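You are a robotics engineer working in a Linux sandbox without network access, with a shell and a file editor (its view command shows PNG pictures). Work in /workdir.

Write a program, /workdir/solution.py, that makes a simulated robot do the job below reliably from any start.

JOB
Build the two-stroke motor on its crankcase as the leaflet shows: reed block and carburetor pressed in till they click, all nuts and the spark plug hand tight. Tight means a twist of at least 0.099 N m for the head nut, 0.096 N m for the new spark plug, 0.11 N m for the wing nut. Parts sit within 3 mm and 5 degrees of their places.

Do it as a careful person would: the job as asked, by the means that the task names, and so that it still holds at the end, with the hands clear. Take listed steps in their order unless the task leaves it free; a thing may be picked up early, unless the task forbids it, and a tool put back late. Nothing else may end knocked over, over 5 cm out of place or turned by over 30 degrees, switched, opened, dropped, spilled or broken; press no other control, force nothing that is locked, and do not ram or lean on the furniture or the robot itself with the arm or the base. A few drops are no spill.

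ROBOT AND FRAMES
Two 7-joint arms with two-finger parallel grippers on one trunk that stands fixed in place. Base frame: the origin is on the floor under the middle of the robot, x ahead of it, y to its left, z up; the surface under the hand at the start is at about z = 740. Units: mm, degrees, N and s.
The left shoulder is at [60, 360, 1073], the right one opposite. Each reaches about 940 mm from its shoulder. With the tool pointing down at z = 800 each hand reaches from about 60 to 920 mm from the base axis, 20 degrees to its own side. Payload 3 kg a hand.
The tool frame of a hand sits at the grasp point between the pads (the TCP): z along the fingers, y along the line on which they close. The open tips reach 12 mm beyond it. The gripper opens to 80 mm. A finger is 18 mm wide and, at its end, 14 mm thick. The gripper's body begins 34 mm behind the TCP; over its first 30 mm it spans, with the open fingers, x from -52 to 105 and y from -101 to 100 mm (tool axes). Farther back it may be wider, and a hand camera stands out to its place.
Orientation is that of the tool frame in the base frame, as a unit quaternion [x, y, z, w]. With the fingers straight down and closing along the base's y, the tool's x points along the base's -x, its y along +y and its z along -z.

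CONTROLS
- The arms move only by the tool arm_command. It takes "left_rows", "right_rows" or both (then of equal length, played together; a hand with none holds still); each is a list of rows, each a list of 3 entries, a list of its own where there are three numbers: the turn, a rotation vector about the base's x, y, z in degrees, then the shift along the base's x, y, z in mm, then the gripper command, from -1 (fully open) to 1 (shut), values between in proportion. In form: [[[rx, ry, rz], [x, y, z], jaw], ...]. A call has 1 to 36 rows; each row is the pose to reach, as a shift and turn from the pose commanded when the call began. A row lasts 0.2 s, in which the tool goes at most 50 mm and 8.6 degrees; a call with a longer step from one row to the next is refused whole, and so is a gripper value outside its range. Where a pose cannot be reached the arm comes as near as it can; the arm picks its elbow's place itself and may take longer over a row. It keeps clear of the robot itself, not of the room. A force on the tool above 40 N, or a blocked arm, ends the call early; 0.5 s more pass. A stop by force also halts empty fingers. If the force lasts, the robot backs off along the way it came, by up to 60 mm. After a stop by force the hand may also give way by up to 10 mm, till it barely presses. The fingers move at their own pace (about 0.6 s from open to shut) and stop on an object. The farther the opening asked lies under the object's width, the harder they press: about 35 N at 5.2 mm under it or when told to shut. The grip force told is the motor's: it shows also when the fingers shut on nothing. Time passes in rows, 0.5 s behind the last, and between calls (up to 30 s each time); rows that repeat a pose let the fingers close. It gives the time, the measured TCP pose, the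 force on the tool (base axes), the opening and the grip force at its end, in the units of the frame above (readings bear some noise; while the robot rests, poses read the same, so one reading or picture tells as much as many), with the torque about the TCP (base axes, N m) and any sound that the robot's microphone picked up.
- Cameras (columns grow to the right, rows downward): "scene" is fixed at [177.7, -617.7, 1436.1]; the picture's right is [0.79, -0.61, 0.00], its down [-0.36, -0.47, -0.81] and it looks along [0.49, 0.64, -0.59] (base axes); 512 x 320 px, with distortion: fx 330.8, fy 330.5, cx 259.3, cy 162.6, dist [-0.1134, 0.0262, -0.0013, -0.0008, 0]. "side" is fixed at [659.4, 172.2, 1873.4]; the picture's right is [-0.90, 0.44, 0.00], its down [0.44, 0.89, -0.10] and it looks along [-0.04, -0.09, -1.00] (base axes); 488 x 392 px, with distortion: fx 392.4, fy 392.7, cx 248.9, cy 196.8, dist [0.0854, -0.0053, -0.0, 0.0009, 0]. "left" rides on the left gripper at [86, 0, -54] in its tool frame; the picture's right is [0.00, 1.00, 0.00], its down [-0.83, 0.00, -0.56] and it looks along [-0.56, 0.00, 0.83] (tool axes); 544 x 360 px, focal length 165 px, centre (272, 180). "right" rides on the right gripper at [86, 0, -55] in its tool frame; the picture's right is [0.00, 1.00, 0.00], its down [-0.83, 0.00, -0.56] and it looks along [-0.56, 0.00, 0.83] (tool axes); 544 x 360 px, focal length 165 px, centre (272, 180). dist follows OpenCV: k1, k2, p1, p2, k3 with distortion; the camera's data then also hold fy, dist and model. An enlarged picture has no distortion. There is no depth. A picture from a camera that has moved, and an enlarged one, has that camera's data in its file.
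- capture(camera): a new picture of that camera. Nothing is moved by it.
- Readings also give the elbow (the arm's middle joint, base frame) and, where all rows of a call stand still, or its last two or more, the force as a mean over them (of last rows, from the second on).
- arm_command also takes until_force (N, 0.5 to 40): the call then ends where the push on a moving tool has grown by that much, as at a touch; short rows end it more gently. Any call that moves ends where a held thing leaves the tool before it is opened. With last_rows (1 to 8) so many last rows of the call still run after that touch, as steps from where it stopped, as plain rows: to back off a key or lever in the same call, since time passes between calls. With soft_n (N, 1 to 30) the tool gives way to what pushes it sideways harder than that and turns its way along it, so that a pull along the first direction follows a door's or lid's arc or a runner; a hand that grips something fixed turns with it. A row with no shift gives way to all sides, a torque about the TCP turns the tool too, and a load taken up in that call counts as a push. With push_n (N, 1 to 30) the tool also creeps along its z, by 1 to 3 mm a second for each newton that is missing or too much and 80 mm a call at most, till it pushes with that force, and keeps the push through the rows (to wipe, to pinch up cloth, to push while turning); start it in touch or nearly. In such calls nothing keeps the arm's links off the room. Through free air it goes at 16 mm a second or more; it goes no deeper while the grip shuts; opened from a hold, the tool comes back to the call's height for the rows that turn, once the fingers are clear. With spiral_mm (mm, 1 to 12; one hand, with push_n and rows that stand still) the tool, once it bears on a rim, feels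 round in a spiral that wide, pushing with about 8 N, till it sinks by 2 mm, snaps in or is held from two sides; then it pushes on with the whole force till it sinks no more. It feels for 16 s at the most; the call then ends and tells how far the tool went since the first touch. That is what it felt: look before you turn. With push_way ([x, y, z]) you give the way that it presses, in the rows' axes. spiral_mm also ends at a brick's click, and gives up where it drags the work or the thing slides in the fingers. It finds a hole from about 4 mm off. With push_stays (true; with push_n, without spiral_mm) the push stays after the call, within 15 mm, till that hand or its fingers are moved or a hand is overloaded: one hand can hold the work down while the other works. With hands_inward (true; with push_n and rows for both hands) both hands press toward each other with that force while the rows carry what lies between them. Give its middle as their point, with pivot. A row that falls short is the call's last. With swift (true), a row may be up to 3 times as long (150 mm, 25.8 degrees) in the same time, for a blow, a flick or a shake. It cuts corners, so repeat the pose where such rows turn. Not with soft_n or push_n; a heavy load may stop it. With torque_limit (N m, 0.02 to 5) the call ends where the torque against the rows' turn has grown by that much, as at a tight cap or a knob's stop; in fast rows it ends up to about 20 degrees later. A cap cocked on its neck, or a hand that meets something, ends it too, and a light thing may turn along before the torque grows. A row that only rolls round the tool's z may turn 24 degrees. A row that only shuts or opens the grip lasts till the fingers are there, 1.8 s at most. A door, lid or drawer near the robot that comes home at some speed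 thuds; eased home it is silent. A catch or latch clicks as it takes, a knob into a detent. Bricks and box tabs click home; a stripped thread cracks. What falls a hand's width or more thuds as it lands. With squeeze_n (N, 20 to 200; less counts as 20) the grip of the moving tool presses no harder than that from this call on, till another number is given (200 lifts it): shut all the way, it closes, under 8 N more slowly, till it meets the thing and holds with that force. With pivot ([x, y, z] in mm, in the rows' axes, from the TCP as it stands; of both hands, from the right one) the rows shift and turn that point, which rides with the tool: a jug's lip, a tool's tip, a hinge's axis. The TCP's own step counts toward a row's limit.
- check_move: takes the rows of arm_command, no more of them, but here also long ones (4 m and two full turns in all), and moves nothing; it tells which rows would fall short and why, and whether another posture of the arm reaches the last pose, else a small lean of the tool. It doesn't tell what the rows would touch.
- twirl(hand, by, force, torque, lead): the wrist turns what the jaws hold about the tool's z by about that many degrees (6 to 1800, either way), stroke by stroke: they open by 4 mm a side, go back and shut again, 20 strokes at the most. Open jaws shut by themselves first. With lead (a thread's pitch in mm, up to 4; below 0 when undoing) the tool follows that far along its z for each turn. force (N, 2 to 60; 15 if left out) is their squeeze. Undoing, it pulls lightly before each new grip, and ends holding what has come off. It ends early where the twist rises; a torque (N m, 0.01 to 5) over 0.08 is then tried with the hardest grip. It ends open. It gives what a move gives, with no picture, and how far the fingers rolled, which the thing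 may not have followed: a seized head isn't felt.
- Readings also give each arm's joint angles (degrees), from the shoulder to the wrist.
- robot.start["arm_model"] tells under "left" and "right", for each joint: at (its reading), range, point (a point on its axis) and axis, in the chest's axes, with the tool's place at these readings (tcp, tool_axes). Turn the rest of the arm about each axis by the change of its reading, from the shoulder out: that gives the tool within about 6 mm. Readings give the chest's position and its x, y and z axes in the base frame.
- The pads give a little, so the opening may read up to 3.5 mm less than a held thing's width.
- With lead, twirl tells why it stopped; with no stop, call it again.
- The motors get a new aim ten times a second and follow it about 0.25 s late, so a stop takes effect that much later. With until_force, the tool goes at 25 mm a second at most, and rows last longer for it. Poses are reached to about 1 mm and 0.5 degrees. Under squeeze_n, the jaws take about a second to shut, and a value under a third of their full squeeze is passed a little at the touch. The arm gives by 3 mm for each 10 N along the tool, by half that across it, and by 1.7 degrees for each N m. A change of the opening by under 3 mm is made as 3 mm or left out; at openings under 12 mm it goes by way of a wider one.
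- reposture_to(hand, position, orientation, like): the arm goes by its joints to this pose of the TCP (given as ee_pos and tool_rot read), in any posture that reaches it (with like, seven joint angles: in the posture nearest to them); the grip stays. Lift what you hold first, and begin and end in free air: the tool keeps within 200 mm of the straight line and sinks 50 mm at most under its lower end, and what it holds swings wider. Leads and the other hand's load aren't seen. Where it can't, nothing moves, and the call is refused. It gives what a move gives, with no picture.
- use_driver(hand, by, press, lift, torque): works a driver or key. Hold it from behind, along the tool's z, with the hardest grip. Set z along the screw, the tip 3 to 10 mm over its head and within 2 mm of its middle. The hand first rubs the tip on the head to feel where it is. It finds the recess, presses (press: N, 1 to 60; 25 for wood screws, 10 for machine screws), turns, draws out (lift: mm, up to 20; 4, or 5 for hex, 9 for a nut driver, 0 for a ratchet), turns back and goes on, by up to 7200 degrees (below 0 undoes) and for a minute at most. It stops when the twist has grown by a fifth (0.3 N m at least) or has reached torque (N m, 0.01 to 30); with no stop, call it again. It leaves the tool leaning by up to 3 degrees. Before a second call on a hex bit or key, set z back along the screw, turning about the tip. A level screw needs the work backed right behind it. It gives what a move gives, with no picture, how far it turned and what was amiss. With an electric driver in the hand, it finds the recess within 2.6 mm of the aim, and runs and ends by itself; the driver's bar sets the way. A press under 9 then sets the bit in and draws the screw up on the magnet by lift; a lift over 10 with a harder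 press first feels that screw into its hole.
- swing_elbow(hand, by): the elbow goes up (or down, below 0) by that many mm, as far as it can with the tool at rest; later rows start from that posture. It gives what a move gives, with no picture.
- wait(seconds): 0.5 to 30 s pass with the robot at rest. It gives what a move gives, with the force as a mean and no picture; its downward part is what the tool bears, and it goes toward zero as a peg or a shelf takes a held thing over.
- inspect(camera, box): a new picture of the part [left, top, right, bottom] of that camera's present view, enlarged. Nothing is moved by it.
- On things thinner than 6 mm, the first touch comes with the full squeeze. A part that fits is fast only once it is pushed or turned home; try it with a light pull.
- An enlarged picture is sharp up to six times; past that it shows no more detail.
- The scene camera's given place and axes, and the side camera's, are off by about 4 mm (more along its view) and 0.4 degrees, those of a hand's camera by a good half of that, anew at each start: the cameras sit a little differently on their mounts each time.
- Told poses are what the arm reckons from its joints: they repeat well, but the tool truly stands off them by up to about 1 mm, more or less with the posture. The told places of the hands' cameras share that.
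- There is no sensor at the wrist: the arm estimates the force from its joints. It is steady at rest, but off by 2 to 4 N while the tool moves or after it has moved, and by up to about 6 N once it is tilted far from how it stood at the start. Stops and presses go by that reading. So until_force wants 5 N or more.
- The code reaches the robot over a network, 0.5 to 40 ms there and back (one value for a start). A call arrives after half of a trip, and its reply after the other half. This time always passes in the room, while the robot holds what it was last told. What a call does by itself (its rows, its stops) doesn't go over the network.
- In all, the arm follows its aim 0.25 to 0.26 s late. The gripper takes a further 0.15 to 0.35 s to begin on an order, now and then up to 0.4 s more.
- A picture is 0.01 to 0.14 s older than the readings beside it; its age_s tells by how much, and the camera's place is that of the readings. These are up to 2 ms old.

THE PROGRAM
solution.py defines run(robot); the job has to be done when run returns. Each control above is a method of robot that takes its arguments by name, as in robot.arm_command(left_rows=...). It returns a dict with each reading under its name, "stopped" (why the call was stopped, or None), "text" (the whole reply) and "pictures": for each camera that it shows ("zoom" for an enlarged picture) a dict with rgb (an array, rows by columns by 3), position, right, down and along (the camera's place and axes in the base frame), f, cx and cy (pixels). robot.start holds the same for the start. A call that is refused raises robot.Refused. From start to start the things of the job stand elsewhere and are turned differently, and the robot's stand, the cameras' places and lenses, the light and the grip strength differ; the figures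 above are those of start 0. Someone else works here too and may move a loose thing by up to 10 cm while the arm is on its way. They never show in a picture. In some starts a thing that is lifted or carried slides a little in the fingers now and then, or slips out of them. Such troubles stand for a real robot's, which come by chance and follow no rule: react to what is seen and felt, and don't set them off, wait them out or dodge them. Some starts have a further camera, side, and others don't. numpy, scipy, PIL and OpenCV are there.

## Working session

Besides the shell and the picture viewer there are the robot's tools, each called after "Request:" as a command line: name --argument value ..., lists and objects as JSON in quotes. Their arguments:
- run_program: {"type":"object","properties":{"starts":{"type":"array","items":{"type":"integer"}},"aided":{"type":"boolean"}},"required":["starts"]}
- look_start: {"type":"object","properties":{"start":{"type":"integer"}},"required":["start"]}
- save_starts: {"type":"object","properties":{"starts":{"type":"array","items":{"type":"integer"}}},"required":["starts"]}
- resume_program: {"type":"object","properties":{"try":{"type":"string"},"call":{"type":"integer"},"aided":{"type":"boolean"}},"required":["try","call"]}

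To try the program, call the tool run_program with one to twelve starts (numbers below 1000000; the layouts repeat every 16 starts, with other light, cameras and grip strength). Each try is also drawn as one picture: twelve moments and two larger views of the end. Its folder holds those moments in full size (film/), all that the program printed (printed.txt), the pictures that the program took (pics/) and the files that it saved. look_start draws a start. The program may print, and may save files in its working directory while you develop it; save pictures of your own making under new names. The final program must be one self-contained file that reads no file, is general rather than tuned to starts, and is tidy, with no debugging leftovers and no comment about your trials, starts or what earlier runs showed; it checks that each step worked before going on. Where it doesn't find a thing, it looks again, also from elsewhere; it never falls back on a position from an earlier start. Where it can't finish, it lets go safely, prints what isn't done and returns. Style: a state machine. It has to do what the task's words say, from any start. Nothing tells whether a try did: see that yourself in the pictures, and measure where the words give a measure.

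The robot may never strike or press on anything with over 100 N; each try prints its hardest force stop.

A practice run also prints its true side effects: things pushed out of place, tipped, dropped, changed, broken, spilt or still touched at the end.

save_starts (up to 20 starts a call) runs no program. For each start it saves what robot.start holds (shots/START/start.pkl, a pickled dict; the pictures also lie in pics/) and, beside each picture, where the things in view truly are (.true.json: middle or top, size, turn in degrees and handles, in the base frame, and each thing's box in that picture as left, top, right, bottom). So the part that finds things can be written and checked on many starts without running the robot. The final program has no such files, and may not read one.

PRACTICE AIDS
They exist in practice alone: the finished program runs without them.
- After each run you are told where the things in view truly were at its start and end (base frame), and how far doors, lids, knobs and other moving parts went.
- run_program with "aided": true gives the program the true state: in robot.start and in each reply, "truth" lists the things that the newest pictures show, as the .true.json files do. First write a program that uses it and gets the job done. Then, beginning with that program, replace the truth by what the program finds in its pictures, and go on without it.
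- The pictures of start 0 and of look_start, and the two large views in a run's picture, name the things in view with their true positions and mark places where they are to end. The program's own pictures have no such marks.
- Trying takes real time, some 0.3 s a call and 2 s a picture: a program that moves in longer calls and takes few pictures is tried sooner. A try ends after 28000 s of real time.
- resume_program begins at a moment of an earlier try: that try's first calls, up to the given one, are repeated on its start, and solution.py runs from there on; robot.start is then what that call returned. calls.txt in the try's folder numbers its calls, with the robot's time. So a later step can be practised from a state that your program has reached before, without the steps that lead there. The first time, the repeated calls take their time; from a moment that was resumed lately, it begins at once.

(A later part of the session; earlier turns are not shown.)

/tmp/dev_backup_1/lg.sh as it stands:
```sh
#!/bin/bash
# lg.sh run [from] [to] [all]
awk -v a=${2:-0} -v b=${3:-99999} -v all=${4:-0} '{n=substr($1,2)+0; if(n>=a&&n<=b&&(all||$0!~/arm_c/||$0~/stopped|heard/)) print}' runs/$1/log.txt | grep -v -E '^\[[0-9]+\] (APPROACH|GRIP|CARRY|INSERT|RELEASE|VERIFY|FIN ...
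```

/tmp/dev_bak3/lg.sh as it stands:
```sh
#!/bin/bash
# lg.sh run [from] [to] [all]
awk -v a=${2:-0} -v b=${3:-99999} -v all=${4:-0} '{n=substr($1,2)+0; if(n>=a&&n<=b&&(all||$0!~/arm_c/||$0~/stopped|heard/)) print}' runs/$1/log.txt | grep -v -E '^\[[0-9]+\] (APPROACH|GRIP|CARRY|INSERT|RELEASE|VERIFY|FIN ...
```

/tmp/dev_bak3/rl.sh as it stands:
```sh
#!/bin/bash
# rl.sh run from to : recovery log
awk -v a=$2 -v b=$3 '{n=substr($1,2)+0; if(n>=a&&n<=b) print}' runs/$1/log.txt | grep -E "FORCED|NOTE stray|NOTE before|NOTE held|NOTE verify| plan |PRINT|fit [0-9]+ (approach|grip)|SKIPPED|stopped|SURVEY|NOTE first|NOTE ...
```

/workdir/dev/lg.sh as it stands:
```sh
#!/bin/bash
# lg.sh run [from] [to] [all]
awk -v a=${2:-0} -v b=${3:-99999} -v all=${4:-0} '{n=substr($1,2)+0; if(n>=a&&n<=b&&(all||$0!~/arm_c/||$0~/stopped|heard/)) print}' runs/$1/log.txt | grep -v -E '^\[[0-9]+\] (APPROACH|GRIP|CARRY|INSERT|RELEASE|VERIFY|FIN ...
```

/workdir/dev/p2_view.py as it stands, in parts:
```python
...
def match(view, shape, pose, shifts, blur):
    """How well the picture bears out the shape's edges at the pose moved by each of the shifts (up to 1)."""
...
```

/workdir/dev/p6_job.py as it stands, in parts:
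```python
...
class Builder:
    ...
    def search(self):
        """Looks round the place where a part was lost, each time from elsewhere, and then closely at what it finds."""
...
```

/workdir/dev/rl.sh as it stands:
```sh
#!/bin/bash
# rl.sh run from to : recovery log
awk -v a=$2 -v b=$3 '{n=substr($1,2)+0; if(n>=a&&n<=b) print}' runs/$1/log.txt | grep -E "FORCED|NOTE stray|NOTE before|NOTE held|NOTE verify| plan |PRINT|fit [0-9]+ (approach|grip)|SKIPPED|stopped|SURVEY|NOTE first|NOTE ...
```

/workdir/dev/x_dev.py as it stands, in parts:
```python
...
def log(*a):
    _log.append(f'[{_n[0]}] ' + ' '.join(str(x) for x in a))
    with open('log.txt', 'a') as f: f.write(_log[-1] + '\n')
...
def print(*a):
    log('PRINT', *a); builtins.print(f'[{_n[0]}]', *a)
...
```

```bash
cd /workdir; W=250 dev/lg.sh 056_start2 643 730 1 | cut -c1-250 | grep -v -E "^\[(67|68|69)" ; cat dev/p3_shapes.py
```

```text
[643] NOTE stray (843.52,-146.70,739.44) y-130.5 t0.0 [(np.float64(0.59), '(843.25,-146.93,739.29) y-130.6 t0.1', 'F1'), (np.float64(0.59), '(843.24,-146.93,739.29) y-130.6 t0.1', 'F1'), (np.float64(0.59), '(843.24,-146.93,739.29) y-130.6 t0.1', 'F1'
[643] CHOOSE spark plug 8
[643] PRINT spark plug: no hand can get at it
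[643] SKIPPED spark plug
[643] CHOOSE reed block 9
[643] plan right 57 (899.78,-231.56,765.44) y55.8 t0.0 hold (0.00,0.00,25.18) y-30.0 t25.0 rock 0.0 yaw 180.0 rel 0.0 spot False reed block -> reed block 30.8 
[644] arm_c r 15 [899.4, -231.7, 865.6] F [-0.2, 1.3, 0.2] M [-0.08, 0.04, -0.09] gap 79.9 0.1 t 1618.0 q [25, -31, 49] 
[645] fit 88 approach REED (899.73,-231.27,765.44) y55.8 t0.0 moved [-0.06 0.3 -0. -0. 0. 0.02] [0.63]
[646] arm_c r 1 [899.4, -231.6, 865.6] F [-0.2, 1.2, 0.2] M [-0.07, 0.04, -0.09] gap 42.9 0.1 t 1619.2 q [25, -31, 49] 
[647] arm_c r 2 [900.3, -231.4, 825.6] F [0.4, 0.1, 0.7] M [0.08, 0.14, -0.1] gap 42.9 0.1 t 1620.1 q [24, -29, 50] 
[648] arm_c r 9 {'until_force': 10} [899.8, -231.6, 791.7] F [1.0, -0.8, 0.4] M [0.06, 0.1, -0.06] gap 42.9 0.1 t 1622.4 q [22, -27, 50] 
[649] fit 89 grip REED (899.53,-231.59,765.21) y55.9 t0.0 moved [-0.19 -0.32 -0.23 0. 0. 0.13] [0.43]
[650] arm_c r 1 {'squeeze_n': 20} [899.9, -231.8, 791.6] F [-0.8, -1.5, 2.9] M [0.12, 0.08, -0.1] gap 22.8 16.8 t 1624.3 q [22, -27, 50] 
[650] NOTE before [10.93 -0.13 23.68] plan [10.64 -0. 22.82]
[651] arm_c r 5 [900.0, -231.2, 816.3] F [-0.3, -0.2, 0.1] M [0.04, 0.07, -0.14] gap 20.8 17.3 t 1626.3 q [23, -27, 49] 
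[652] fit 90 study_hold FLANGE (902.50,-235.33,792.11) y51.7 t9.4 moved [2.73 -3.95 2.03 -6.84 -7.04 -3.99] [0.44]
[652] NOTE held [9.38 -4.73 22.14] slid [-1.55 -4.73 -1.54] [10.03 -3.41 -0.32] 0.44
[653] arm_c r 9 [734.2, -20.4, 898.3] F [-0.6, -0.1, 0.8] M [0.17, -0.18, -0.16] gap 20.8 18.0 t 1629.2 q [38, -20, 47] 
[654] fit 91 study_hold FLANGE (734.99,-22.68,874.25) y89.0 t3.6 moved [0.33 -1.33 0.35 -1.91 -3.15 -0.82] [0.47]
[654] NOTE held [10.17 -5.55 21.3 ] slid [0.78 -0.82 -0.85] [3.72 0.16 -0.59] 0.47
[655] fit 92 register ? (735.24,80.61,819.45) y-90.1 t0.0 moved [-0.05 0.03 0.01 -0. 0. -0.04] [0.81]
[656] arm_c r 3 [735.7, -19.8, 871.2] F [-0.2, -0.4, -0.3] M [0.24, -0.19, -0.08] gap 28.1 23.1 t 1631.4 q [37, -19, 49] 
[657] fit 93 study_hold FLANGE (735.08,-20.64,841.86) y90.4 t10.6 moved [-0.25 1.01 -5.23 -8.39 6.55 -0.05] [0.55]
[657] NOTE held [11.42 -6.06 26.45] slid [1.26 -0.51 5.16] [-1.24 10.12 3.03] 0.55
[658] arm_c r 3 [732.5, -26.3, 871.0] F [0.6, 0.3, -0.2] M [0.11, -0.11, -0.01] gap 28.1 20.0 t 1632.6 q [33, -14, 60] 
[659] arm_c r 12 {'until_force': 6} [732.6, -25.5, 862.8] F [0.6, 0.8, 2.5] M [0.05, -0.07, 0.01] gap 28.1 19.3 t 1635.7 q [33, -13, 60] 
[659] NOTE first down to 14.32 False
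[660] arm_c r 9 {'until_force': 10} [733.0, -26.0, 862.1] F [-0.3, -0.6, 2.4] M [0.11, 0.07, -0.12] gap 28.1 20.2 t 1637.2 q [32, -13, 60] stopped in row 5 (right hand): the force on the tool changed by as much as was asked; the commanded pose now li
[660] NOTE down to 13.66 of 0.0
[661] arm_c r 31 {'until_force': 25} [733.8, -31.2, 857.2] F [0.8, 0.2, 2.8] M [0.12, -0.21, -0.15] gap 28.1 19.8 t 1642.8 q [32, -12, 61] stopped in row 26 (right hand): the force on the tool changed by as much as was asked; the commanded pose now l
[662] arm_c r 1 [733.1, -30.5, 856.0] F [-0.7, 0.0, 1.1] M [0.11, -0.18, -0.11] gap 43.2 0.1 t 1643.9 q [32, -12, 61] 
[663] arm_c r 6 [732.6, -30.0, 910.8] F [-0.1, 0.2, 0.7] M [0.15, -0.01, -0.17] gap 43.2 0.1 t 1645.7 q [32, -14, 57] 
[664] arm_c r 1 [732.6, -30.0, 910.8] F [-0.4, -0.1, 0.8] M [0.17, -0.04, -0.17] gap 79.9 0.0 t 1646.8 q [32, -13, 57] 
[665] fit 94 seen_on_guide REED (735.02,-21.39,819.35) y90.1 t0.6 moved [0. -0. -0.07 0.15 0.58 0.19] [0.1]
[665] NOTE verify [-0. -0. -0.07] [0.15 0.58 0.19] 0.1
[666] arm_c r 14 [734.8, -21.3, 910.1] F [0.0, -0.1, 0.7] M [0.14, -0.02, 0.0] gap 79.9 0.0 t 1650.4 q [40, -19, 16] 
[667] fit 95 seen_on_guide REED (735.02,-21.36,819.55) y89.7 t0.1 moved [0. 0.04 0.13 -0.05 -0.12 -0.13] [0.1]
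[667] NOTE verify [0.04 -0. 0.13] [-0.05 -0.12 -0.13] 0.1
[668] arm_c r 20 [735.0, -21.9, 938.8] F [0.3, 0.5, -0.2] M [0.09, -0.03, -0.12] gap 79.9 0.1 t 1655.1 q [51, -40, 33] 
[669] fit 96 seen_on_guide REED (735.04,-21.51,819.09) y90.0 t1.0 moved [0.02 -0.11 -0.33 0.77 0.54 0.17] [0.03]
[669] NOTE verify [-0.11 -0.02 -0.33] [0.77 0.54 0.17] 0.03
[669] PRINT reed block: it isn't on the motor
[669] RECOVER reed block 9
[700] NOTE stray (734.21,-25.72,830.81) y-84.2 t32.5 [(np.float64(0.64), '(734.04,-25.87,831.12) y-84.2 t32.9', 'reed block'), (np.float64(0.64), '(734.04,-25.87,831.12) y95.7 t32.9', 'reed block'), (np.float64(0.64), '(734.04,-25.87,831.11) y-84.2 t
[700] CHOOSE reed block 9
[700] plan right 5 (734.04,-25.87,831.12) y-84.2 t32.9 hold (0.00,0.00,22.50) y150.0 t0.0 rock 0.0 yaw 0.0 rel 0.0 spot False reed block -> reed block 30.8 
[701] arm_c r 16 [390.5, -330.1, 1112.6] F [0.5, -0.7, -0.6] M [0.28, 0.08, -0.05] gap 79.9 0.2 t 1751.1 q [61, -42, -36] 
[702] arm_c r 15 [735.6, -37.0, 924.9] F [0.2, 0.3, 2.0] M [0.21, -0.17, 0.02] gap 79.9 0.1 t 1754.7 q [154, -108, -40] 
[703] fit 97 approach REED (733.77,-26.08,831.51) y-84.2 t32.9 moved [-0.27 -0.2 0.39 -0. 0. 0.06] [0.59]
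[704] arm_c r 1 [735.7, -37.7, 924.9] F [0.0, 0.2, 1.3] M [0.2, -0.13, -0.05] gap 42.2 0.1 t 1757.0 q [154, -108, -40] 
[705] arm_c r 3 [739.1, -56.7, 879.6] F [0.2, 0.6, 2.5] M [0.18, -0.15, 0.03] gap 42.2 0.0 t 1758.1 q [152, -110, -41] 
[706] arm_c r 9 {'until_force': 10} [735.6, -38.2, 850.6] F [-0.4, -0.4, 0.3] M [0.22, -0.23, -0.07] gap 42.2 0.0 t 1760.4 q [155, -112, -42] 
[707] fit 98 grip REED (734.14,-25.93,831.23) y-83.8 t32.9 moved [0.37 0.15 -0.28 -0. 0. 0.42] [0.52]
[708] arm_c r 1 {'until_force': 8} [736.5, -37.9, 850.7] F [-0.2, -0.4, 0.9] M [0.27, -0.28, -0.16] gap 42.2 0.0 t 1761.2 q [156, -112, -42] 
[709] fit 99 grip REED (734.09,-25.90,830.97) y-83.7 t32.9 moved [-0.05 0.03 -0.26 -0. 0. 0.08] [0.53]
[710] arm_c r 1 {'squeeze_n': 20} [736.3, -37.8, 850.8] F [-0.2, -0.8, 1.3] M [0.3, -0.3, -0.2] gap 28.7 18.0 t 1762.9 q [156, -112, -42] 
[710] NOTE before [0.17 0.64 23.54] plan [0. 0. 22.5]
[711] arm_c r 5 [736.5, -37.6, 876.0] F [-0.1, 1.0, -0.6] M [0.19, -0.09, -0.14] gap 28.7 17.5 t 1764.4 q [155, -110, -42] 
[712] fit 100 study_hold FLANGE (734.25,-26.39,856.48) y-84.4 t33.1 moved [-0.11 -0.4 0.4 0.21 0.01 -0.72] [0.68]
[712] NOTE held [0.35 0.09 23. ] slid [0.18 0.09 -0.54] [0.23 -0.4 0.59] 0.68
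[713] arm_c r 18 [390.7, -330.0, 1113.4] F [0.5, 0.0, -0.1] M [0.19, 0.11, -0.15] gap 28.1 18.6 t 1768.8 q [60, -42, -35] 
[714] arm_c r 15 [735.3, -21.4, 898.1] F [-0.5, -0.1, 0.2] M [0.23, -0.04, -0.08] gap 28.1 18.6 t 1773.1 q [41, -21, 18] 
[715] fit 101 study_hold FLANGE (735.10,-22.25,871.15) y-84.4 t1.7 moved [-0.07 -0.5 -4.06 -1.74 0.03 5.77] [0.7]
[715] NOTE held [0.79 -0.07 27.06] slid [0.45 -0.16 4.06] [0.87 1.49 -5.78] 0.7
[716] fit 102 register ? (735.23,80.45,819.44) y-90.1 t0.0 moved [-0.01 -0.15 -0.01 0. -0. -0.01] [0.83]
[717] arm_c r 2 [735.3, -21.4, 874.2] F [0.2, 0.1, -0.4] M [0.06, -0.02, -0.05] gap 28.1 18.3 t 1774.3 q [41, -22, 22] 
[718] fit 103 study_hold FLANGE (734.95,-21.42,847.25) y-89.9 t0.4 moved [-0.02 0.04 0. 0.25 0.13 0.2 ] [0.64]
[718] NOTE held [0.77 -0.03 27.06] slid [-0.02 0.04 -0. ] [-0.26 -0.13 -0.2 ] 0.64
[719] arm_c r 2 [735.4, -21.2, 869.0] F [0.0, -0.3, 0.8] M [0.14, 0.01, 0.03] gap 28.1 19.5 t 1775.3 q [42, -22, 22] 
[720] arm_c r 12 {'until_force': 6} [735.3, -21.0, 860.7] F [1.1, -0.9, 0.1] M [0.26, 0.05, -0.14] gap 28.1 18.2 t 1778.3 q [41, -22, 22] 
[720] NOTE first down to 14.23 False
[721] arm_c r 9 {'until_force': 10} [736.0, -20.9, 847.1] F [-1.5, 0.0, 5.0] M [0.05, -0.01, -0.01] gap 28.1 18.3 t 1780.6 q [41, -22, 22] 
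[721] NOTE down to 0.63 of 0.0
[722] arm_c r 31 {'until_force': 25} [736.0, -20.2, 841.7] F [-0.4, -2.2, 3.1] M [0.34, 0.08, -0.07] gap 28.1 18.7 t 1787.0 q [41, -21, 21] heard: snap stopped in row 29 (right hand): the force on the tool changed by as much as was asked; the command
[723] arm_c r 1 [733.7, -18.3, 842.0] F [-0.6, 0.7, 2.6] M [0.19, -0.06, -0.07] gap 42.9 0.1 t 1788.1 q [41, -21, 22] 
[724] arm_c r 6 [733.8, -19.5, 896.0] F [1.5, 1.1, -1.6] M [0.05, 0.08, -0.21] gap 43.2 0.0 t 1789.8 q [41, -21, 20] 
[725] arm_c r 1 [733.8, -19.7, 896.2] F [1.0, 0.8, -1.2] M [0.13, 0.01, -0.17] gap 79.9 0.1 t 1791.0 q [41, -21, 20] 
[726] fit 104 seen_on_guide REED (735.11,-21.55,819.65) y-90.1 t0.9 moved [0.12 -0.01 0.25 0.78 -0.36 0.05] [0.69]
[726] NOTE verify [0.01 0.12 0.25] [0.78 -0.36 0.05] 0.69
[726] TRUTH
[726] CHOOSE carburetor 10
[726] plan right 16 (861.18,-291.52,765.45) y-123.4 t0.0 hold (0.00,0.00,56.74) y120.0 t5.0 rock 0.0 yaw 1.5 rel 0.0 spot False carburetor -> carburetor 4.6 
[727] arm_c r 10 [860.6, -293.0, 895.3] F [-0.4, -0.5, -0.4] M [0.12, 0.04, -0.06] gap 79.9 0.1 t 1823.5 q [21, -30, 29] 
[728] fit 105 approach CARBURETOR (860.66,-291.33,766.02) y-123.6 t0.0 moved [-0.53 0.19 0.57 -0. -0. -0.17] [0.74]
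[729] arm_c r 1 [861.1, -292.2, 896.9] F [-0.8, -0.5, 0.2] M [0.06, -0.08, -0.02] gap 21.1 0.0 t 1826.8 q [21, -30, 29] 
[730] arm_c r 2 [860.6, -291.3, 857.8] F [-0.7, 1.1, -0.2] M [0.05, -0.03, -0.13] gap 21.1 0.0 t 1827.7 q [20, -29, 29] 


# ---------------------------------------------------------------- the things on the bench

class Shape:
    """A thing's edges and solids about its own origin, which lies on its axis in the face it sits on."""

    def __init__(self, edges, solids, period, step, usual_share=0.7):
        self.edges, self.solids = np.vstack(edges), solids
        self.period, self.step, self.usual_share = period, step, usual_share
        self.radius = float(np.linalg.norm(self.edges[:, :2], axis=1).max())

    def as_shown(self, view, pose):
        """This shape, taken to show no more of itself than it does at this pose."""
        return Shape([self.edges], self.solids, self.period, self.step, max(0.05, view.seen(self, pose)[1]))

    def placed(self, pose, grown=0.0):
        return [solid.placed(pose, grown) for solid in self.solids]

    def tipped(self, attitude, edges, usual_share):
        return Shape([moved_edges(np.vstack(edges), attitude)], self.placed(attitude), 360, self.step, usual_share)

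    def hull(self):
        return np.vstack([solid.points(12) for solid in self.solids])


STUDS = [(x, y) for x in (-27.0, 27.0) for y in (-20.0, 20.0)]
BOLTS = [(x, y) for x in (-63.0, 143.0) for y in (-50.0, 50.0)]
STUD_TOP = 92.0
BENCH_HEIGHT = 740.0
DECK_HEIGHT = 80.0
PORT = (102.0, 0.0)
RACK_HEIGHT = 26.0


def through_hole(radius, height, at=(0, 0), count=14):
    return np.vstack([near(ring(radius, height, at, count)), far(ring(radius, 0, at, count))])


def wing_edges():
    angles = np.radians(np.linspace(-30, 130, 6))
    cos, sin, flat = np.cos(angles), np.sin(angles), np.zeros(6)
    rim = edge_rows(np.column_stack([6.73 * cos, flat, 4.89 * sin]), np.column_stack([-6.73 * sin, flat, 4.89 * cos]))
    return np.vstack([moved_edges(rim, frame(yaw=yaw) @ frame((10.4, face, 11.75), pitch=-63))
                      for yaw in (0, 180) for face in (-1.12, 1.12)])


def upright_corners(flats, low, high, count=4):
    return np.vstack([line((*corner, low), (*corner, high), count) for corner in hexagon_corners(flats)])


def leaflet_shape():
    lean = frame((0, 0, 4), roll=-30)
    corners = apply(lean, [(-210, 0, 0), (210, 0, 0), (210, 0, 300), (-210, 0, 300)])
    return Shape([line(a, b, count) for a, b, count in zip(corners, np.roll(corners, -1, 0), (40, 20, 10, 20))],
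                 [Solid(211, 4, 0, -3, 300, (0, 4), lean)], 360, 5.0, 0.5)


CRANKCASE = Shape(
    [rectangle(88, 33, 14, 0, (42, 0), 16), rectangle(14.3, 11.3, 1, 0, PORT, 7), rectangle(115, 62, 3, -76, (40, 0), 16),
     far(ring(15.5, 33.3)), *(rod(2.68, 4, 76, stud, 9) for stud in STUDS), *(rod(2.95, 80, 90, stud, 4) for stud in STUDS),
     *(far(ring(2.1, STUD_TOP, stud, 8)) for stud in STUDS)],
    [Solid(88, 33, 13, -76, 0, (42, 0)), Solid(115, 62, 0, -80, -74, (40, 0)), disc(17.7, 0, 31),
     Solid(32, 12, 0, -70, -8, (0, 45)), Solid(32, 15, 0, -70, -8, (0, -48)),
     *(disc(2.65, 0, STUD_TOP, stud) for stud in STUDS), *(disc(6.5, -74, -68, bolt) for bolt in BOLTS)], 360, 4.0, 0.6)
LEAFLET = leaflet_shape()
BOARD = Shape(
    [far(rectangle(120, 70, 3, 9.5, count=16)), near(rectangle(120, 70, 3, 0, count=16)),
     *(line((-104, y, 18), (104, y, 18), 12) for y in (-47.6, -40.4))],
    [Solid(120, 70, 0, 0, 10), Solid(105, 3.7, 0, 10, 18, (0, -44)), *(Solid(30, 21, 0, 10, 20, (x, 28.5)) for x in (-60, 60))],
    360, 4.0)
RACK = Shape(
    [rectangle(105, 30, 3, 25.5, count=14), near(rectangle(105, 30, 3, 0, count=14))],
    [Solid(105, 30, 0, 0, RACK_HEIGHT)], 180, 4.0)
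GASKET = Shape(
    [far(rectangle(39, 29, 7, 1.5)), near(rectangle(39, 29, 7, 0)), through_hole(18.1, 1.5, count=36),
     *(through_hole(3.33, 1.5, stud, 12) for stud in STUDS)],
    [Solid(39, 29, 6, 0.7, 0.8)], 180, 2.5)
CYLINDER = Shape(
    [rectangle(39, 29, 7, 52), ring(18, 52, count=30), *(ring(3.1, 52, stud, 10) for stud in STUDS),
     near(rectangle(39, 28.7, 7, 0, count=8)), line((-52, -20, 32), (-52, 20, 32), 8), line((-55, -20, 32), (-55, 20, 32), 8)],
    [Solid(39, 29, 6, 0, 52), Solid(8, 20, 0, 8, 32, (-47, 0))], 360, 2.5)
EXHAUST = Shape(
    [*(line((x, -20, 32), (x, 20, 32), 10) for x in (-52, -55)), *(line((-40, y, 29), (-51, y, 29), 8) for y in (-13, 13)),
     *(line((-53.5, y, 9), (-53.5, y, 31), 6) for y in (-20, 20))],
    CYLINDER.solids[:1], 360, 2.0, 1.0)
HEAD = Shape(
    [*(ring(3.15, 24, stud, 12) for stud in STUDS), *(far(ring(7.5, 24, stud, 18)) for stud in STUDS),
     ring(5.1, 27, count=16), far(ring(10.3, 26)), near(rectangle(39, 29, 7, 0, count=8))],
    [Solid(39, 29, 6, 0, 24), disc(10, 24, 27)], 180, 1.6)
WASHER = Shape(
    [far(ring(7.12, 3.72)), near(ring(7.12, 0.25)), near(ring(3.96, 4, count=16)), far(ring(3.2, 3.26, count=16))],
    [disc(7.0, 0, 3.7)], 0, 1.1)
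NUT = Shape(
    [hexagon(13, 12), ring(3.2, 12, count=18), near(hexagon(13, 0, 2)), upright_corners(13, 1, 11, 2)],
    [disc(6.9, 0, 12)], 60, 1.1)
PLUG = Shape(
    [hexagon(16, 22.3, 4), near(hexagon(14.5, 23.1, 3)), near(hexagon(16, 13, 3)), rod(7.75, 1, 11, count=4),
     near(ring(7.7, 0, count=18)), near(ring(5.5, 23.1, count=14)), rod(5.45, 24, 34, count=4), rod(5.1, 37, 45, count=3),
     near(ring(5.25, 45, count=14)), near(ring(4, 48.1, count=12)), rod(2.9, 49, 54.5, count=3), ring(2.95, 55.2, count=14),
     ring(2.16, 56, count=12)],
    [disc(5, -10, 0), disc(7.7, 0, 13), disc(8.1, 13, 22.3), disc(5.2, 22.3, 45), disc(2.8, 45, 55.2)], 60, 1.5)
FLANGE = Shape(
    [side(outline(20.9, 17.9, 5.4, z, count=count)) for side, z in ((far, 8.2), (near, 0.7))
     for outline, count in ((rectangle, 8), (round_corners, 5))],
    [Solid(14, 11, 0, -20, 0), Solid(20.7, 17.7, 5.4, 0, 8.2), disc(14.8, 9, 19.5)], 180, 1.8)
REED = Shape(
    [FLANGE.edges, ring(14.8, 21, count=30), ring(11.5, 21), far(ring(10.2, 19.5)), near(ring(15.5, 16.3)), near(ring(15.5, 11))],
    FLANGE.solids, 180, 1.8)
CARBURETOR = Shape(
    [rod(2.27, 46, 70, count=6), rod(2.4, 74, 83, count=3), ring(14, 42, count=28), ring(10, 42), ring(4.8, 42, count=12),
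     rod(14, 2, 40), near(ring(14, 0)), ring(14.8, 29.7, (26, 0), 28), near(ring(14.8, 22.8, (26, 0))),
     near(ring(13.7, 6.9, (26, 0)))],
    [disc(10, -10, 0), disc(14, 0, 42), disc(2.3, 42, 85), disc(14.8, 22.8, 29.7, (26, 0)), disc(13.7, 6, 23, (26, 0)),
     Solid(5, 2.5, 0, 23.5, 28.5, (45, 0)), Solid(3.5, 5, 0, 12, 35, (-17.5, 0))], 360, 2.0)
DISH = Shape(
    [far(ring(28, 10.7, count=48)), near(ring(27.9, 0, count=48)), near(ring(25, 10.7, count=24))],
    [disc(27.9, 0, 10.7)], 0, 2.0)
FILTER = Shape(
    [far(ring(23.5, 27.3, count=44)), ring(12.9, 27.3, count=28), near(ring(23.45, 0.3, count=44))],
    [disc(23.4, 0, 27.3)], 0, 2.0)
COVER = Shape(
    [far(ring(27.9, 8.8, count=48)), near(ring(27.9, 0, count=48)), near(ring(3.5, 9.7, count=14)), far(ring(2.9, 9.1, count=14))],
    [disc(27.9, 0, 9.2)], 0, 2.0)
WING_NUT = Shape(
    [far(ring(6.0, 8.9, count=30)), near(ring(5.8, 9, count=24)), near(ring(6.1, 0, count=14)),
     near(ring(3.4, 9, count=28)), far(ring(2.9, 8.5, count=28)), wing_edges()],
    [disc(5.7, 0, 8.2), *(Solid(4.5, 1.1, 0, 7, 15.5, (side * 10, 0)) for side in (-1, 1))], 180, 1.1, 0.6)

# The edges that parts show when they lie on their sides.
HEAD_SIDE = [rectangle(39, 29, 7, 0, count=10), rectangle(39, 29, 7, 9, count=10), ring(5, 0, count=10),
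             *(ring(3.1, 0, stud, 6) for stud in STUDS),
             *(line((fin + face, 28.8, 11), (fin + face, 28.8, 22), 3) for fin in range(-18, 19, 6) for face in (-1.1, 1.1))]
NUT_SIDE = [hexagon(13, 0, 4), hexagon(13, 12, 4), ring(3.2, 0, count=12), ring(3.2, 12, count=12), upright_corners(13, 1, 11, 7)]
PLUG_SIDE = [
    *(rod(radius, low, high, count=count) for radius, low, high, count in
      ((5, -9.5, -0.5, 6), (7.75, 1, 12, 8), (8.5, 14, 22, 2), (5.45, 24, 35, 8), (5.2, 37, 45, 2), (2.9, 49, 55, 5))),
    *(near(ring(radius, z, count=count)) for radius, z, count in
      ((5, -10, 12), (7.7, 0, 16), (7.8, 13, 12), (5.5, 23.1, 12), (3.3, 48.3, 8), (2.9, 55.5, 8)))]
REED_SIDE = [REED.edges, *(line((x, 10, -1), (x, 2, -19), 8) for x in (-14, 14)), line((-13, 1.5, -20), (13, 1.5, -20), 8)]
CARBURETOR_SIDE = [
    rod(14, 1, 41, count=14), rod(2.3, 44, 83, count=14), rod(10, -9, -1, count=4), rod(13.7, 8, 22, (26, 0)),
    rod(14.8, 23.5, 29, (26, 0), 3), near(ring(10, -10, count=16)), near(ring(14, 0)), near(ring(14, 42)),
    *(near(ring(radius, z, (26, 0))) for radius, z in ((14.8, 29.7), (14.8, 22.8), (13.7, 6.9)))]
```

```bash
cd /workdir; cat > /tmp/t41.py <<'E'
import glob,re
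for f in sorted(glob.glob('/workdir/runs/0[345]*/log.txt')):
    L=open(f).read().split('\n'); i=0
    for i,l in enumerate(L):
        if ' plan ' in l and '-> reed block' in l:
            out=[re.sub(r'.*hold \([^)]*\)','',l).split('rock')[0], 'spot' if 'spot (' in l else '']
            gaps=[]
            for m in L[i+1:]:
                if 'CHOOSE' in m: break
                g=re.search(r'gap (\S+) (\S+)',m)
                if g and float(g[2])>5: gaps.append(g[1])
                if 'NOTE held' in m: out.append(re.sub(r'\s+',' ',m.split('slid')[1]).replace('[ ','['))
                if 'PRINT' in m: out.append(m[:50])
                if 'snap' in m: out.append('snap')
            print(f.split('/')[3],gaps[:1],sorted(set(gaps[1:])),' '.join(out)[:210])
E
python /tmp/t41.py | tail -48
```

```text
055_start112 [] []  y-30.0 t30.0   [400] PRINT reed block: the reed block isn't where
055_start112 [] []  y-30.0 t30.0   [422] PRINT reed block: the reed block isn't where
055_start112 ['23.4'] ['20.3', '20.6', '27.3', '27.6', '28.0']  y-30.0 t30.0    [-1.43 -1.31 -1.69] [-0.15 -6.01 -0.75] 0.34  [-1.15 0.19 9.87] [0.53 1.31 -2.31] 0.44  [4.31 0.92 -1.39] [-1.45 5.91 0.42] 0.59 snap
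055_start116 ['21.8'] ['21.4', '28.2', '28.5']  y-45.0 t15.0    [-0.28 1.07 -1.85] [0.95 -0.45 0.51] 0.15  [-0.62 0.6 -1.32] [-1.15 0.25 3.22] 0.16  [-1.32 0.3 -0.65] [-0.64 -0.52 2.46] 0.82 snap
055_start117 ['23.5'] ['21.5', '28.7', '29.0']  y-135.0 t20.0    [-0.66 -0.01 -0.55] [0.23 0.69 -1.15] 0.47  [-0.46 -0.58 -4.09] [-0.61 0.87 0.34] 0.27  [1.87 0.41 3.25] [1.71 -1.76 0.14] 0.78 snap
055_start118 ['22.2'] ['21.6', '28.8']  y-45.0 t15.0    [1.15 -0.39 -6.88] [2.02 -6.98 3.79] 0.23  [-2.61 1.99 -1.57] [-4.28 -3.59 -0.97] 0.07  [0.16 0.08 -0.22] [-0.25 -0.15 0.27] 0.78 snap
055_start121 ['24.0'] ['21.1', '21.4', '28.1', '28.2']  y45.0 t25.0    [-2.15 0.37 0.57] [1.51 4.51 -2.04] 0.45  [-1.24 -0.06 0.1 ] [-0.62 2.82 0.33] 0.27  [2.66 0.37 -0.15] [2.16 -5.49 -1.51] 0.65 snap
055_start124 ['22.8'] ['21.1', '28.4', '28.7']  y-135.0 t10.0    [-0.71 -0.65 -4.98] [-0.17 -0.2 -0.29] 0.17  [-0.55 -1.14 -2.76] [-3.02 0.15 2.53] 0.22  [-0.18 0.03 0. ] [0.96 -1.05 -0.9 ] 0.64 snap
056_start10 ['24.3'] ['21.4', '28.5', '28.8']  y45.0 t20.0    [-0.17 -0.11 -0.53] [0.08 -0.94 -0.88] 0.46  [-0.64 -0.52 -4.5 ] [-0.4 0. 0.09] 0.26  [1.51 0.56 3.89] [1.75 -0.87 -0.43] 0.77 snap
056_start13 ['27.9'] ['27.9', '28.2']  y-105.0 t40.0  spot  [-0.44 -0.2 0.83] [1.54 0.06 -0.64] 0.83  [-0.2 -0.01 0.03] [0.13 0.15 0.06] 0.85
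056_start13 ['21.6'] ['0.0', '20.7']  y-30.0 t0.0    [-0.34 -0.66 -1.87] [2.28 -0.08 -3.31] 0.11 [496] PRINT reed block: dropped on purpose
056_start2 ['22.8'] ['20.8', '28.1']  y-30.0 t25.0    [-1.55 -4.73 -1.54] [10.03 -3.41 -0.32] 0.44  [0.78 -0.82 -0.85] [3.72 0.16 -0.59] 0.47  [1.26 -0.51 5.16] [-1.24 10.12 3.03] 0.55 [669] PRINT reed block: it isn't on the motor
056_start2 ['28.7'] ['28.1', '28.7']  y150.0 t0.0    [0.18 0.09 -0.54] [0.23 -0.4 0.59] 0.68  [0.45 -0.16 4.06] [0.87 1.49 -5.78] 0.7  [-0.02 0.04 -0. ] [-0.26 -0.13 -0.2 ] 0.64 snap
```

```bash
cd /workdir; ls runs | wc -l; for f in runs/*/log.txt; do r=$(basename $(dirname $f)); awk -v r=$r '/CHOOSE/{step=$0} /squeeze_n/&&!/gap (8|9)\.[0-9] 0/{g++} /left the tool|slipped out/&&/PRINT/{print r, "grasp#" g, substr($0,1,70)}' $f; done | awk '{print}' | cut -c1-120
```

```text
115
009_start3 grasp#2 [76] PRINT stopped on the way: stopped in row 6 (left hand): the held 
009_start3 grasp#2 [76] PRINT cylinder: it slipped out
015_start3 grasp#4 [139] PRINT Not done: it slipped out
046_start108 grasp#11 [322] PRINT head nut: stopped in row 3 (left hand): the held thing lef
046_start110 grasp#2 [74] PRINT cylinder: stopped in row 4 (left hand): the held thing left
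046_start110 grasp#7 [188] PRINT washer: stopped in row 11 (left hand): the held thing left
046_start111 grasp#4 [117] PRINT cylinder head: stopped in row 10 (left hand): the held thi
046_start111 grasp#5 [146] PRINT cylinder head: stopped in row 3 (left hand): the held thin
046_start111 grasp#12 [304] PRINT head nut: stopped in row 10 (left hand): the held thing le
046_start111 grasp#13 [336] PRINT head nut: stopped in row 10 (left hand): the held thing le
046_start99 grasp#18 [432] PRINT pleated filter: stopped in row 10 (right hand): the held t
051_start0 grasp#3 [173] PRINT head gasket: stopped in row 4 (left hand): the held thing 
051_start0 grasp#5 [221] PRINT cylinder head: stopped in row 5 (left hand): the held thin
051_start6 grasp#1 [51] PRINT base gasket: stopped in row 5 (left hand): the held thing l
051_start9 grasp#10 [266] PRINT washer: it slipped out
055_start113 grasp#4 [122] PRINT cylinder head: stopped in row 4 (left hand): the held thin
056_start2 grasp#4 [144] PRINT cylinder head: stopped in row 3 (left hand): the held thin
056_start2 grasp#12 [410] PRINT head nut: stopped in row 9 (left hand): the held thing lef
056_start3 grasp#4 [121] PRINT cylinder head: stopped in row 13 (left hand): the held thi
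```

```bash
cd /workdir; W=260 dev/rl.sh 056_start13 280 640 | grep -v -E "NOTE (before)|fit "| cut -c1-230; grep -h TRUTH runs/056_start13/log.txt | awk '{n=substr($1,2)+0; if(n>290) {$1=""; print}}' | cut -c1-200 | uniq | head -30
```

```text
[280] NOTE held [-0.5 -0.09 14.08] slid [-0. -0.09 0.24] [0.14 0.07 0.07] 0.69
[282] NOTE held [-0.51 -0.09 14.09] slid [-0. -0. 0.01] [0.02 0.12 -0.16] 0.66
[285] NOTE held [-0.47 -0.09 14.03] slid [0.04 0. -0.06] [0.05 -0.23 -0.29] 0.67
[287] NOTE first down to 5.6 True
[290] twirl l 0 {'by': 1800, 'force': 15, 'torque': 0.16, 'lead': 1.0} [714.9, 106.4, 917.5] gap 21.6 0.2 t 794.0 q [-3, 31, -24] fingers rolled: 136.0 strokes: 3 stopped: the twist at the wrist rose to the torque asked for
[291] twirl l 0 {'by': 1800, 'force': 15, 'torque': 0.16, 'lead': 1.0} [715.1, 106.5, 917.6] gap 21.6 0.1 t 806.3 q [-4, 32, -24] fingers rolled: 2.0 strokes: 2 stopped: the twist at the wrist rose to the torque asked for
[295] NOTE verify [0.37 0.08 -0.94] [-1.19 0.04 -11.03] 0.82
[295] plan right 39 (911.97,-165.05,765.69) y9.2 hold (0.00,0.00,41.48) y165.0 t40.0 rock 0.0 yaw 75.0 rel 0.0 spot False spark plug -> spark plug 10.9 
[304] arm_c r 1 {'squeeze_n': 200.0} [913.0, -165.7, 807.1] gap 9.0 34.9 t 859.6 q [22, -16, -5] 
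[306] NOTE held [-25.79 0.19 31.91] slid [0.01 0.19 -0.14] [-0.83 -0.12 0.06] 0.67
[313] FORCED DROP spark plug [829.03 -125.33 796.07] 38
[313] PRINT spark plug: dropped on purpose
[327] NOTE stray (841.02,-107.43,739.69) y-122.9 [((0.54), '(841.28,-107.56,738.41) y-122.9 t0.3', 'F1'), ((0.54), '(841.27,-107.56,738.41) y-122.9 t0.3', 'F1'), ((0.54), '(841.27,-107.57,738.41) y-122.9 t0.3', 'F1')]
[327] PRINT spark plug: no hand can get at it
[329] SURVEY spark plug 8
[358] NOTE stray (840.90,-107.44,739.69) y-122.8 [((0.56), '(841.48,-107.55,738.95) y-123.0 t0.1', 'F1'), ((0.56), '(841.48,-107.55,738.95) y-123.0 t0.1', 'F1'), ((0.56), '(841.48,-107.55,738.95) y-123.0 t0.1', 'F1')]
[358] plan right 90 (841.48,-107.55,738.95) y-123.0 t0.1 hold (0.00,0.00,16.39) y180.0 t30.0 rock 0.0 yaw 60.0 rel 0.0 spot False F1 -> spark plug 18 
[365] arm_c r 1 {'squeeze_n': 200.0} [841.4, -107.7, 755.6] gap 17.1 34.6 t 1023.5 q [9, 12, 22] 
[367] NOTE held [9.44 1.43 11.82] slid [1.09 1.43 -2.28] [-0.89 -0.44 -1.69] 0.44
[369] NOTE held [11.73 -0.05 11.81] slid [2.3 -1.47 -0.02] [0.43 0.26 1.36] 0.62
[372] NOTE held [12.95 -0.06 11.15] slid [1.22 -0.01 -0.66] [0.02 0.14 0.03] 0.61
[374] NOTE first down to 10.4 True
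[375] arm_c r 2 {'push_n': 9, 'spiral_mm': 4, 'push_way': [-0.0, -0.0, -1.0]} [728.8, 83.6, 927.3] gap 17.1 34.9 t 1039.4 q [63, -32, -45] the right tool went since the first touch: [0.0, 0.0, 0.0] stopped in row 2 (right hand): i
[375] NOTE spiral to 10.31 [1.07 -0.4 ]
[376] PRINT spark plug: it doesn't find its way in
[380] NOTE held [13.61 -0.03 11.36] slid [0.65 0.03 0.21] [-0.13 0.09 -0.14] 0.64
[383] NOTE held [13.69 -0.01 11.31] slid [0.08 0.03 -0.04] [0.01 0.03 -0.01] 0.61
[385] NOTE first down to 11.12 True
[386] arm_c r 2 {'push_n': 9, 'spiral_mm': 4, 'push_way': [-0.0, -0.0, -1.0]} [728.3, 83.7, 927.6] gap 17.1 35.1 t 1051.1 q [63, -31, -46] the right tool went since the first touch: [0.0, 0.0, 0.0] stopped in row 2 (right hand): i
[386] NOTE spiral to 11.12 [1.06 -0.52]
[387] PRINT spark plug: it doesn't find its way in
[391] NOTE held [13.96 -0.12 11.79] slid [0.27 -0.11 0.48] [-0.04 -0.29 0.03] 0.49
[395] plan right 90 (841.87,-107.98,739.05) y-123.0 hold (0.00,0.00,16.39) y180.0 t30.0 rock 0.0 yaw 60.0 rel 0.0 spot False F1 -> spark plug 18 
[402] arm_c r 1 {'until_force': 8} [847.1, -97.4, 755.5] gap 30.0 0.0 t 1105.0 q [9, 13, 19] stopped in row 1 (right hand): the force on the tool passed its limit at 40 N (the readings are from after the stop)
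[404] arm_c r 1 {'squeeze_n': 200.0} [847.1, -97.5, 755.6] gap 17.1 34.6 t 1106.0 q [9, 13, 19] 
[406] NOTE held [0.59 0.02 19.54] slid [-0.9 0.02 1.07] [0.38 0.69 0.61] 0.48
[408] NOTE held [0.37 0.09 23.05] slid [-0.22 0.07 3.51] [-0.1 0.66 -0.14] 0.54
[411] NOTE held [-0.27 0.08 23.76] slid [-0.64 -0.02 0.71] [0.21 0.76 -0.2 ] 0.57
[413] NOTE first down to 3.83 False
[417] NOTE verify [-0. -0.07 3.67] [0.2 -0.57 -21.18] 0.28
[419] NOTE verify [-0.02 -0. -0.29] [0.93 -0.04 -23.55] 0.04
[421] NOTE verify [-0.06 0.05 10.63] [-0.67 -0.31 -24.26] 0.1
[421] PRINT spark plug: it isn't on the motor
[423] SURVEY spark plug 8
[464] PRINT spark plug: the spark plug isn't in sight
[464] SKIPPED spark plug
[464] plan right 43 (925.21,-229.78,765.72) y-79.2 hold (0.00,0.00,25.48) y-105.0 t40.0 rock 0.0 yaw 240 rel 0.0 spot (534.45,20.00,759.79) y-90.0 reed block -> reed block 30.8 
[472] arm_c r 1 {'squeeze_n': 20} [924.8, -230.8, 791.7] gap 27.9 22.1 t 1238.0 q [18, -16, 3] 
[474] NOTE held [-16.03 -0.2 20. ] slid [-0.44 -0.2 0.83] [1.54 0.06 -0.64] 0.83
[476] NOTE held [-16.23 -0.21 20.03] slid [-0.2 -0.01 0.03] [0.13 0.15 0.06] 0.85
[480] plan right 5 (534.26,19.94,759.79) y150.2 hold (0.00,0.00,22.50) y-30.0 rock 0.0 yaw 180.0 rel 0.0 spot False reed block -> reed block 30.8 
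[487] arm_c r 1 {'squeeze_n': 20} [534.9, 20.6, 781.3] gap 21.6 17.0 t 1295.0 q [65, -26, 30] 
[489] NOTE held [-0.87 -0.66 20.66] slid [-0.34 -0.66 -1.87] [2.28 -0.08 -3.31] 0.11
[496] FORCED DROP reed block [563.39 15.2 783.58] 1
[496] PRINT reed block: dropped on purpose
[516] NOTE stray (570.29,-1.17,739.79) y123.1 []
[531] NOTE stray (569.77,-3.02,739.79) y120.0 []
[542] PRINT reed block: the reed block isn't in sight
[544] SURVEY reed block 9
[578] NOTE stray (565.88,-3.18,739.79) y105.4 []
[586] NOTE stray (736.64,-110.48,750.99) y118.7 []
[614] PRINT reed block: the reed block isn't in sight
[616] SURVEY reed block 9
 TRUTH ('head nut', [601.0, -69.0, 746.0], 118.0, 90, [737.0, 756.0]) ('head nut', [715.0, 107.0, 909.0], -27.0, 0, [903.0, 915.0]) ('head nut', [755.0, 53.0, 909.0], 18.0, 0, [903.0, 915.0]) ('head n
 TRUTH ('new spark plug', [839.0, -110.0, 748.0], 147.0, 90, [740.0, 756.0])
 TRUTH ('new spark plug', [735.0, 81.0, 937.0], -119.0, 0, [904.0, 970.0])
 TRUTH ('new spark plug', [736.0, 80.0, 938.0], -118.0, 0, [905.0, 971.0])
 TRUTH ('new spark plug', [761.0, 68.0, 907.0], -94.0, 101, [889.0, 925.0])
 TRUTH ('reed block', [568.0, 0.0, 759.0], 116.0, 66, [732.0, 787.0])
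```

```bash
cd /workdir; cat > /tmp/t42.py <<'E'
import glob,re,collections,numpy as np
cnt=collections.Counter(); sl=collections.defaultdict(list); out=collections.defaultdict(list)
for f in sorted(glob.glob('/workdir/runs/0[2345]*/log.txt')):
    name=None
    for l in open(f):
        m=re.match(r'\[\d+\] GRIP (.*) \d+',l)
        if m: name=m[1]; cnt[name]+=1; k=0
        if ' plan ' in l and 'hold' in l: hold=re.search(r'hold (\([^)]*\) y\S+ t\S+)',l); hold=hold[1] if hold else ''
        m=re.search(r'NOTE held.*slid \[([^\]]*)\]',l)
        if m and name:
            v=np.array(m[1].split(),float); k+=1
            if v[2]>1.5 and name!='reed block': sl[name].append((f.split('/')[3],k,round(float(v[2]),1)))
        if 'PRINT' in l and ('left the tool' in l or 'slipped' in l): out[name].append((f.split('/')[3],hold))
for n in cnt: print(n,cnt[n],'slides',sl[n],'\n    OUT',out[n])
E
python /tmp/t42.py
```

```text
wing nut 34 slides [] 
    OUT []
base gasket 151 slides [('046_start110', 2, 2.4), ('047_start1', 1, 4.3), ('047_start3', 1, 1.7), ('047_start7', 1, 2.2)] 
    OUT [('051_start6', '(0.00,0.00,25.00) y0.0 t0.0')]
cylinder 41 slides [] 
    OUT [('046_start110', '(0.00,0.00,41.00) y0.0 t0.0')]
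head gasket 44 slides [('051_start9', 1, 9.7)] 
    OUT [('051_start0', '(0.00,0.00,4.50) y180.0 t0.0')]
cylinder head 46 slides [] 
    OUT [('046_start111', '(0.00,0.00,16.00) y0.0 t0.0'), ('046_start111', '(0.00,0.00,17.38) y0.0 t10.0'), ('051_start0', '(0.00,0.00,25.00) y180.0 t0.0'), ('055_start113', '(0.00,0.00,16.00) y0.0 t0.0'), ('056_start2', '(0.00,0.00,16.00) y180.0 t0.0'), ('056_start3', '(0.00,0.00,16.00) y0.0 t0.0')]
washer 149 slides [] 
    OUT [('046_start110', '(0.00,0.00,5.70) y-90.0 t0.0'), ('051_start9', '(0.00,0.00,12.70) y0.0 t0.0')]
head nut 167 slides [('046_start108', 4, 2.4), ('046_start108', 6, 2.5)] 
    OUT [('046_start108', '(0.00,0.00,14.00) y30.0 t0.0'), ('046_start111', '(0.00,0.00,14.00) y-30.0 t0.0'), ('046_start111', '(0.00,0.00,14.00) y-30.0 t0.0'), ('056_start2', '(0.00,0.00,14.00) y30.0 t0.0')]
spark plug 42 slides [('056_start13', 2, 3.5)] 
    OUT []
reed block 38 slides [] 
    OUT []
carburetor 29 slides [('036_start5', 1, 1.8), ('043_start5', 1, 1.9), ('046_start108', 1, 1.7), ('055_start124', 1, 1.6)] 
    OUT []
filter dish 35 slides [] 
    OUT []
pleated filter 27 slides [('055_start112', 2, 8.9)] 
    OUT [('046_start99', '(0.00,0.00,24.00) y15.0 t0.0')]
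filter cover 26 slides [] 
    OUT []
```

```bash
cd /workdir; cat dev/p1_geo.py | sed -n 1,191p
```

```text
import contextlib
import copy
import functools
import itertools
import math
import re
from dataclasses import dataclass, field, replace

import cv2
import numpy as np
from scipy.spatial.transform import Rotation

UP = np.array([0.0, 0.0, 1.0])


# ---------------------------------------------------------------- frames

def frame(shift=(0, 0, 0), yaw=0.0, pitch=0.0, roll=0.0):
    """A 4 x 4 pose from a place and turns (degrees) about z, then the new y, then the new x."""
    pose = np.eye(4)
    pose[:3, :3] = Rotation.from_euler("ZYX", [yaw, pitch, roll], degrees=True).as_matrix()
    pose[:3, 3] = shift
    return pose


def inverse(pose):
    out = np.eye(4)
    out[:3, :3] = pose[:3, :3].T
    out[:3, 3] = -pose[:3, :3].T @ pose[:3, 3]
    return out


def apply(pose, points):
    return np.asarray(points, float) @ pose[:3, :3].T + pose[:3, 3]


def shifted(pose, by):
    out = pose.copy()
    out[:3, 3] += by
    return out


def nudged(pose, step):
    """The pose shifted by step[:3] and turned in place by the rotation vector step[3:] (radians)."""
    out = shifted(pose, step[:3])
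    out[:3, :3] = Rotation.from_rotvec(step[3:]).as_matrix() @ pose[:3, :3]
    return out


def turn_between(start, end):
    """The rotation vector (degrees, outer axes) that turns one pose into the other."""
    return Rotation.from_matrix(end[:3, :3] @ start[:3, :3].T).as_rotvec(degrees=True)


def yaw_of(pose):
    return math.degrees(math.atan2(pose[1, 0], pose[0, 0]))


def tilt_of(pose):
    return math.degrees(math.acos(min(1.0, max(-1.0, pose[2, 2]))))


def wrapped(angle, period=360.0):
    return (angle + period / 2) % period - period / 2


def norm(vector):
    return float(np.linalg.norm(vector))


def unit(vectors):
    return vectors / np.maximum(np.linalg.norm(vectors, axis=-1, keepdims=True), 1e-9)


# ---------------------------------------------------------------- shapes

class Solid:
    """An upright prism whose outline is a rectangle with round corners; a disc is all corner."""

    def __init__(self, half_x, half_y, corner, low, high, at=(0, 0), pose=None):
        self.half = np.array([half_x, half_y, (high - low) / 2], float)
        self.corner = corner
        self.pose = frame((at[0], at[1], (low + high) / 2))
        if pose is not None:
            self.pose = pose @ self.pose

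    def placed(self, pose, grown=0.0):
        x, y, z = self.half + grown
        return Solid(x, y, self.corner + grown, -z, z, pose=pose @ self.pose)

    def distance(self, points):
        """Signed distance of points from the surface."""
        local = np.abs(apply(inverse(self.pose), points)) - self.half
        flat = local[..., :2] + self.corner
        across = np.linalg.norm(np.maximum(flat, 0), axis=-1) + np.minimum(flat.max(-1), 0) - self.corner
        both = np.stack([across, local[..., 2]], -1)
        return np.linalg.norm(np.maximum(both, 0), axis=-1) + np.minimum(both.max(-1), 0)

    def points(self, spacing):
        """Points all over the surface."""
        marks = [np.linspace(-half, half, math.ceil(2 * half / spacing) + 1) for half in self.half]
        faces = [np.meshgrid(*marks[:axis], marks[axis][[0, -1]], *marks[axis + 1:]) for axis in range(3)]
        local = np.vstack([np.stack(face, -1).reshape(-1, 3) for face in faces])
        core = np.clip(local[:, :2], self.corner - self.half[:2], self.half[:2] - self.corner)
        beyond = local[:, :2] - core
        local[:, :2] = core + unit(beyond) * np.minimum(np.linalg.norm(beyond, axis=1, keepdims=True), self.corner)
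        return apply(self.pose, local)

    def hides(self, points, eye):
        """Which of the points lie behind this solid as seen from the eye."""
        to_local = inverse(self.pose)
        start = apply(to_local, points)
        way = apply(to_local, eye) - start
        way[np.abs(way) < 1e-9] = 1e-9
        ends = np.stack([(-self.half - start) / way, (self.half - start) / way])
        enter, leave = np.maximum(ends.min(0).max(1), 0), np.minimum(ends.max(0).min(1), 1)
        hidden = np.zeros(len(start), bool)
        crossing = np.flatnonzero(enter < leave)
        if len(crossing):
            steps = enter[crossing, None] + (leave - enter)[crossing, None] * np.linspace(0.03, 0.97, 9)
            inside = start[crossing, None] + steps[..., None] * way[crossing, None]
            hidden[crossing] = self.distance(apply(self.pose, inside)).min(1) < -0.25
        return hidden


def disc(radius, low, high, at=(0, 0)):
    return Solid(radius, radius, radius, low, high, at)


def edge_rows(points, tangents, radius=0.0):
    """Edge samples as rows: place, tangent, the side it is seen from (zero for all) and a rod's signed radius."""
    count = len(points)
    return np.column_stack([points, unit(tangents), np.zeros((count, 3)), np.full(count, radius)])


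def ring(radius, z, at=(0, 0), count=24):
    angles = np.linspace(0, 2 * np.pi, count, endpoint=False)
    cos, sin = np.cos(angles), np.sin(angles)
    return edge_rows(np.column_stack([at[0] + radius * cos, at[1] + radius * sin, np.full(count, z)]),
                     np.column_stack([-sin, cos, 0 * cos]))


def line(start, end, count, radius=0.0):
    start, end = np.array(start, float), np.array(end, float)
    steps = (np.arange(count)[:, None] + 0.5) / count
    return edge_rows(start + steps * (end - start), np.tile(end - start, (count, 1)), radius)


def rod(radius, low, high, at=(0, 0), count=6):
    return np.vstack([line((*at, low), (*at, high), count, side * radius) for side in (-1, 1)])


def polygon(corners, z, trim, count):
    corners = np.column_stack([corners, np.full(len(corners), z)])
    return np.vstack([line(a + trim * unit(b - a), b - trim * unit(b - a), count)
                      for a, b in zip(corners, np.roll(corners, -1, axis=0))])


def rectangle(half_x, half_y, corner, z, at=(0, 0), count=12):
    return polygon(np.array([(1, 1), (-1, 1), (-1, -1), (1, -1)]) * (half_x, half_y) + at, z, corner, count)


def round_corners(half_x, half_y, corner, z, count=4):
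    arcs = moved_edges(ring(corner, z, count=4 * count), frame(yaw=45 / count))
    arcs[:, :2] += np.sign(arcs[:, :2]) * (half_x - corner, half_y - corner)
    return arcs


def hexagon_corners(flats):
    angles = np.radians(30 + 60 * np.arange(6))
    return np.column_stack([np.cos(angles), np.sin(angles)]) * flats / math.sqrt(3)


def hexagon(flats, z, count=5):
    return polygon(hexagon_corners(flats), z, 0.06 * flats, count)


def near(edges, side=1):
    """Of a level outline, only the half that lies toward the eye."""
    out = edges.copy()
    out[:, 6:9] = side * np.cross(edges[:, 3:6], UP)
    return out


def far(edges):
    return near(edges, -1)


def moved_edges(edges, pose):
    turn = pose[:3, :3].T
    return np.column_stack([apply(pose, edges[:, :3]), edges[:, 3:6] @ turn, edges[:, 6:9] @ turn, edges[:, 9]])
```

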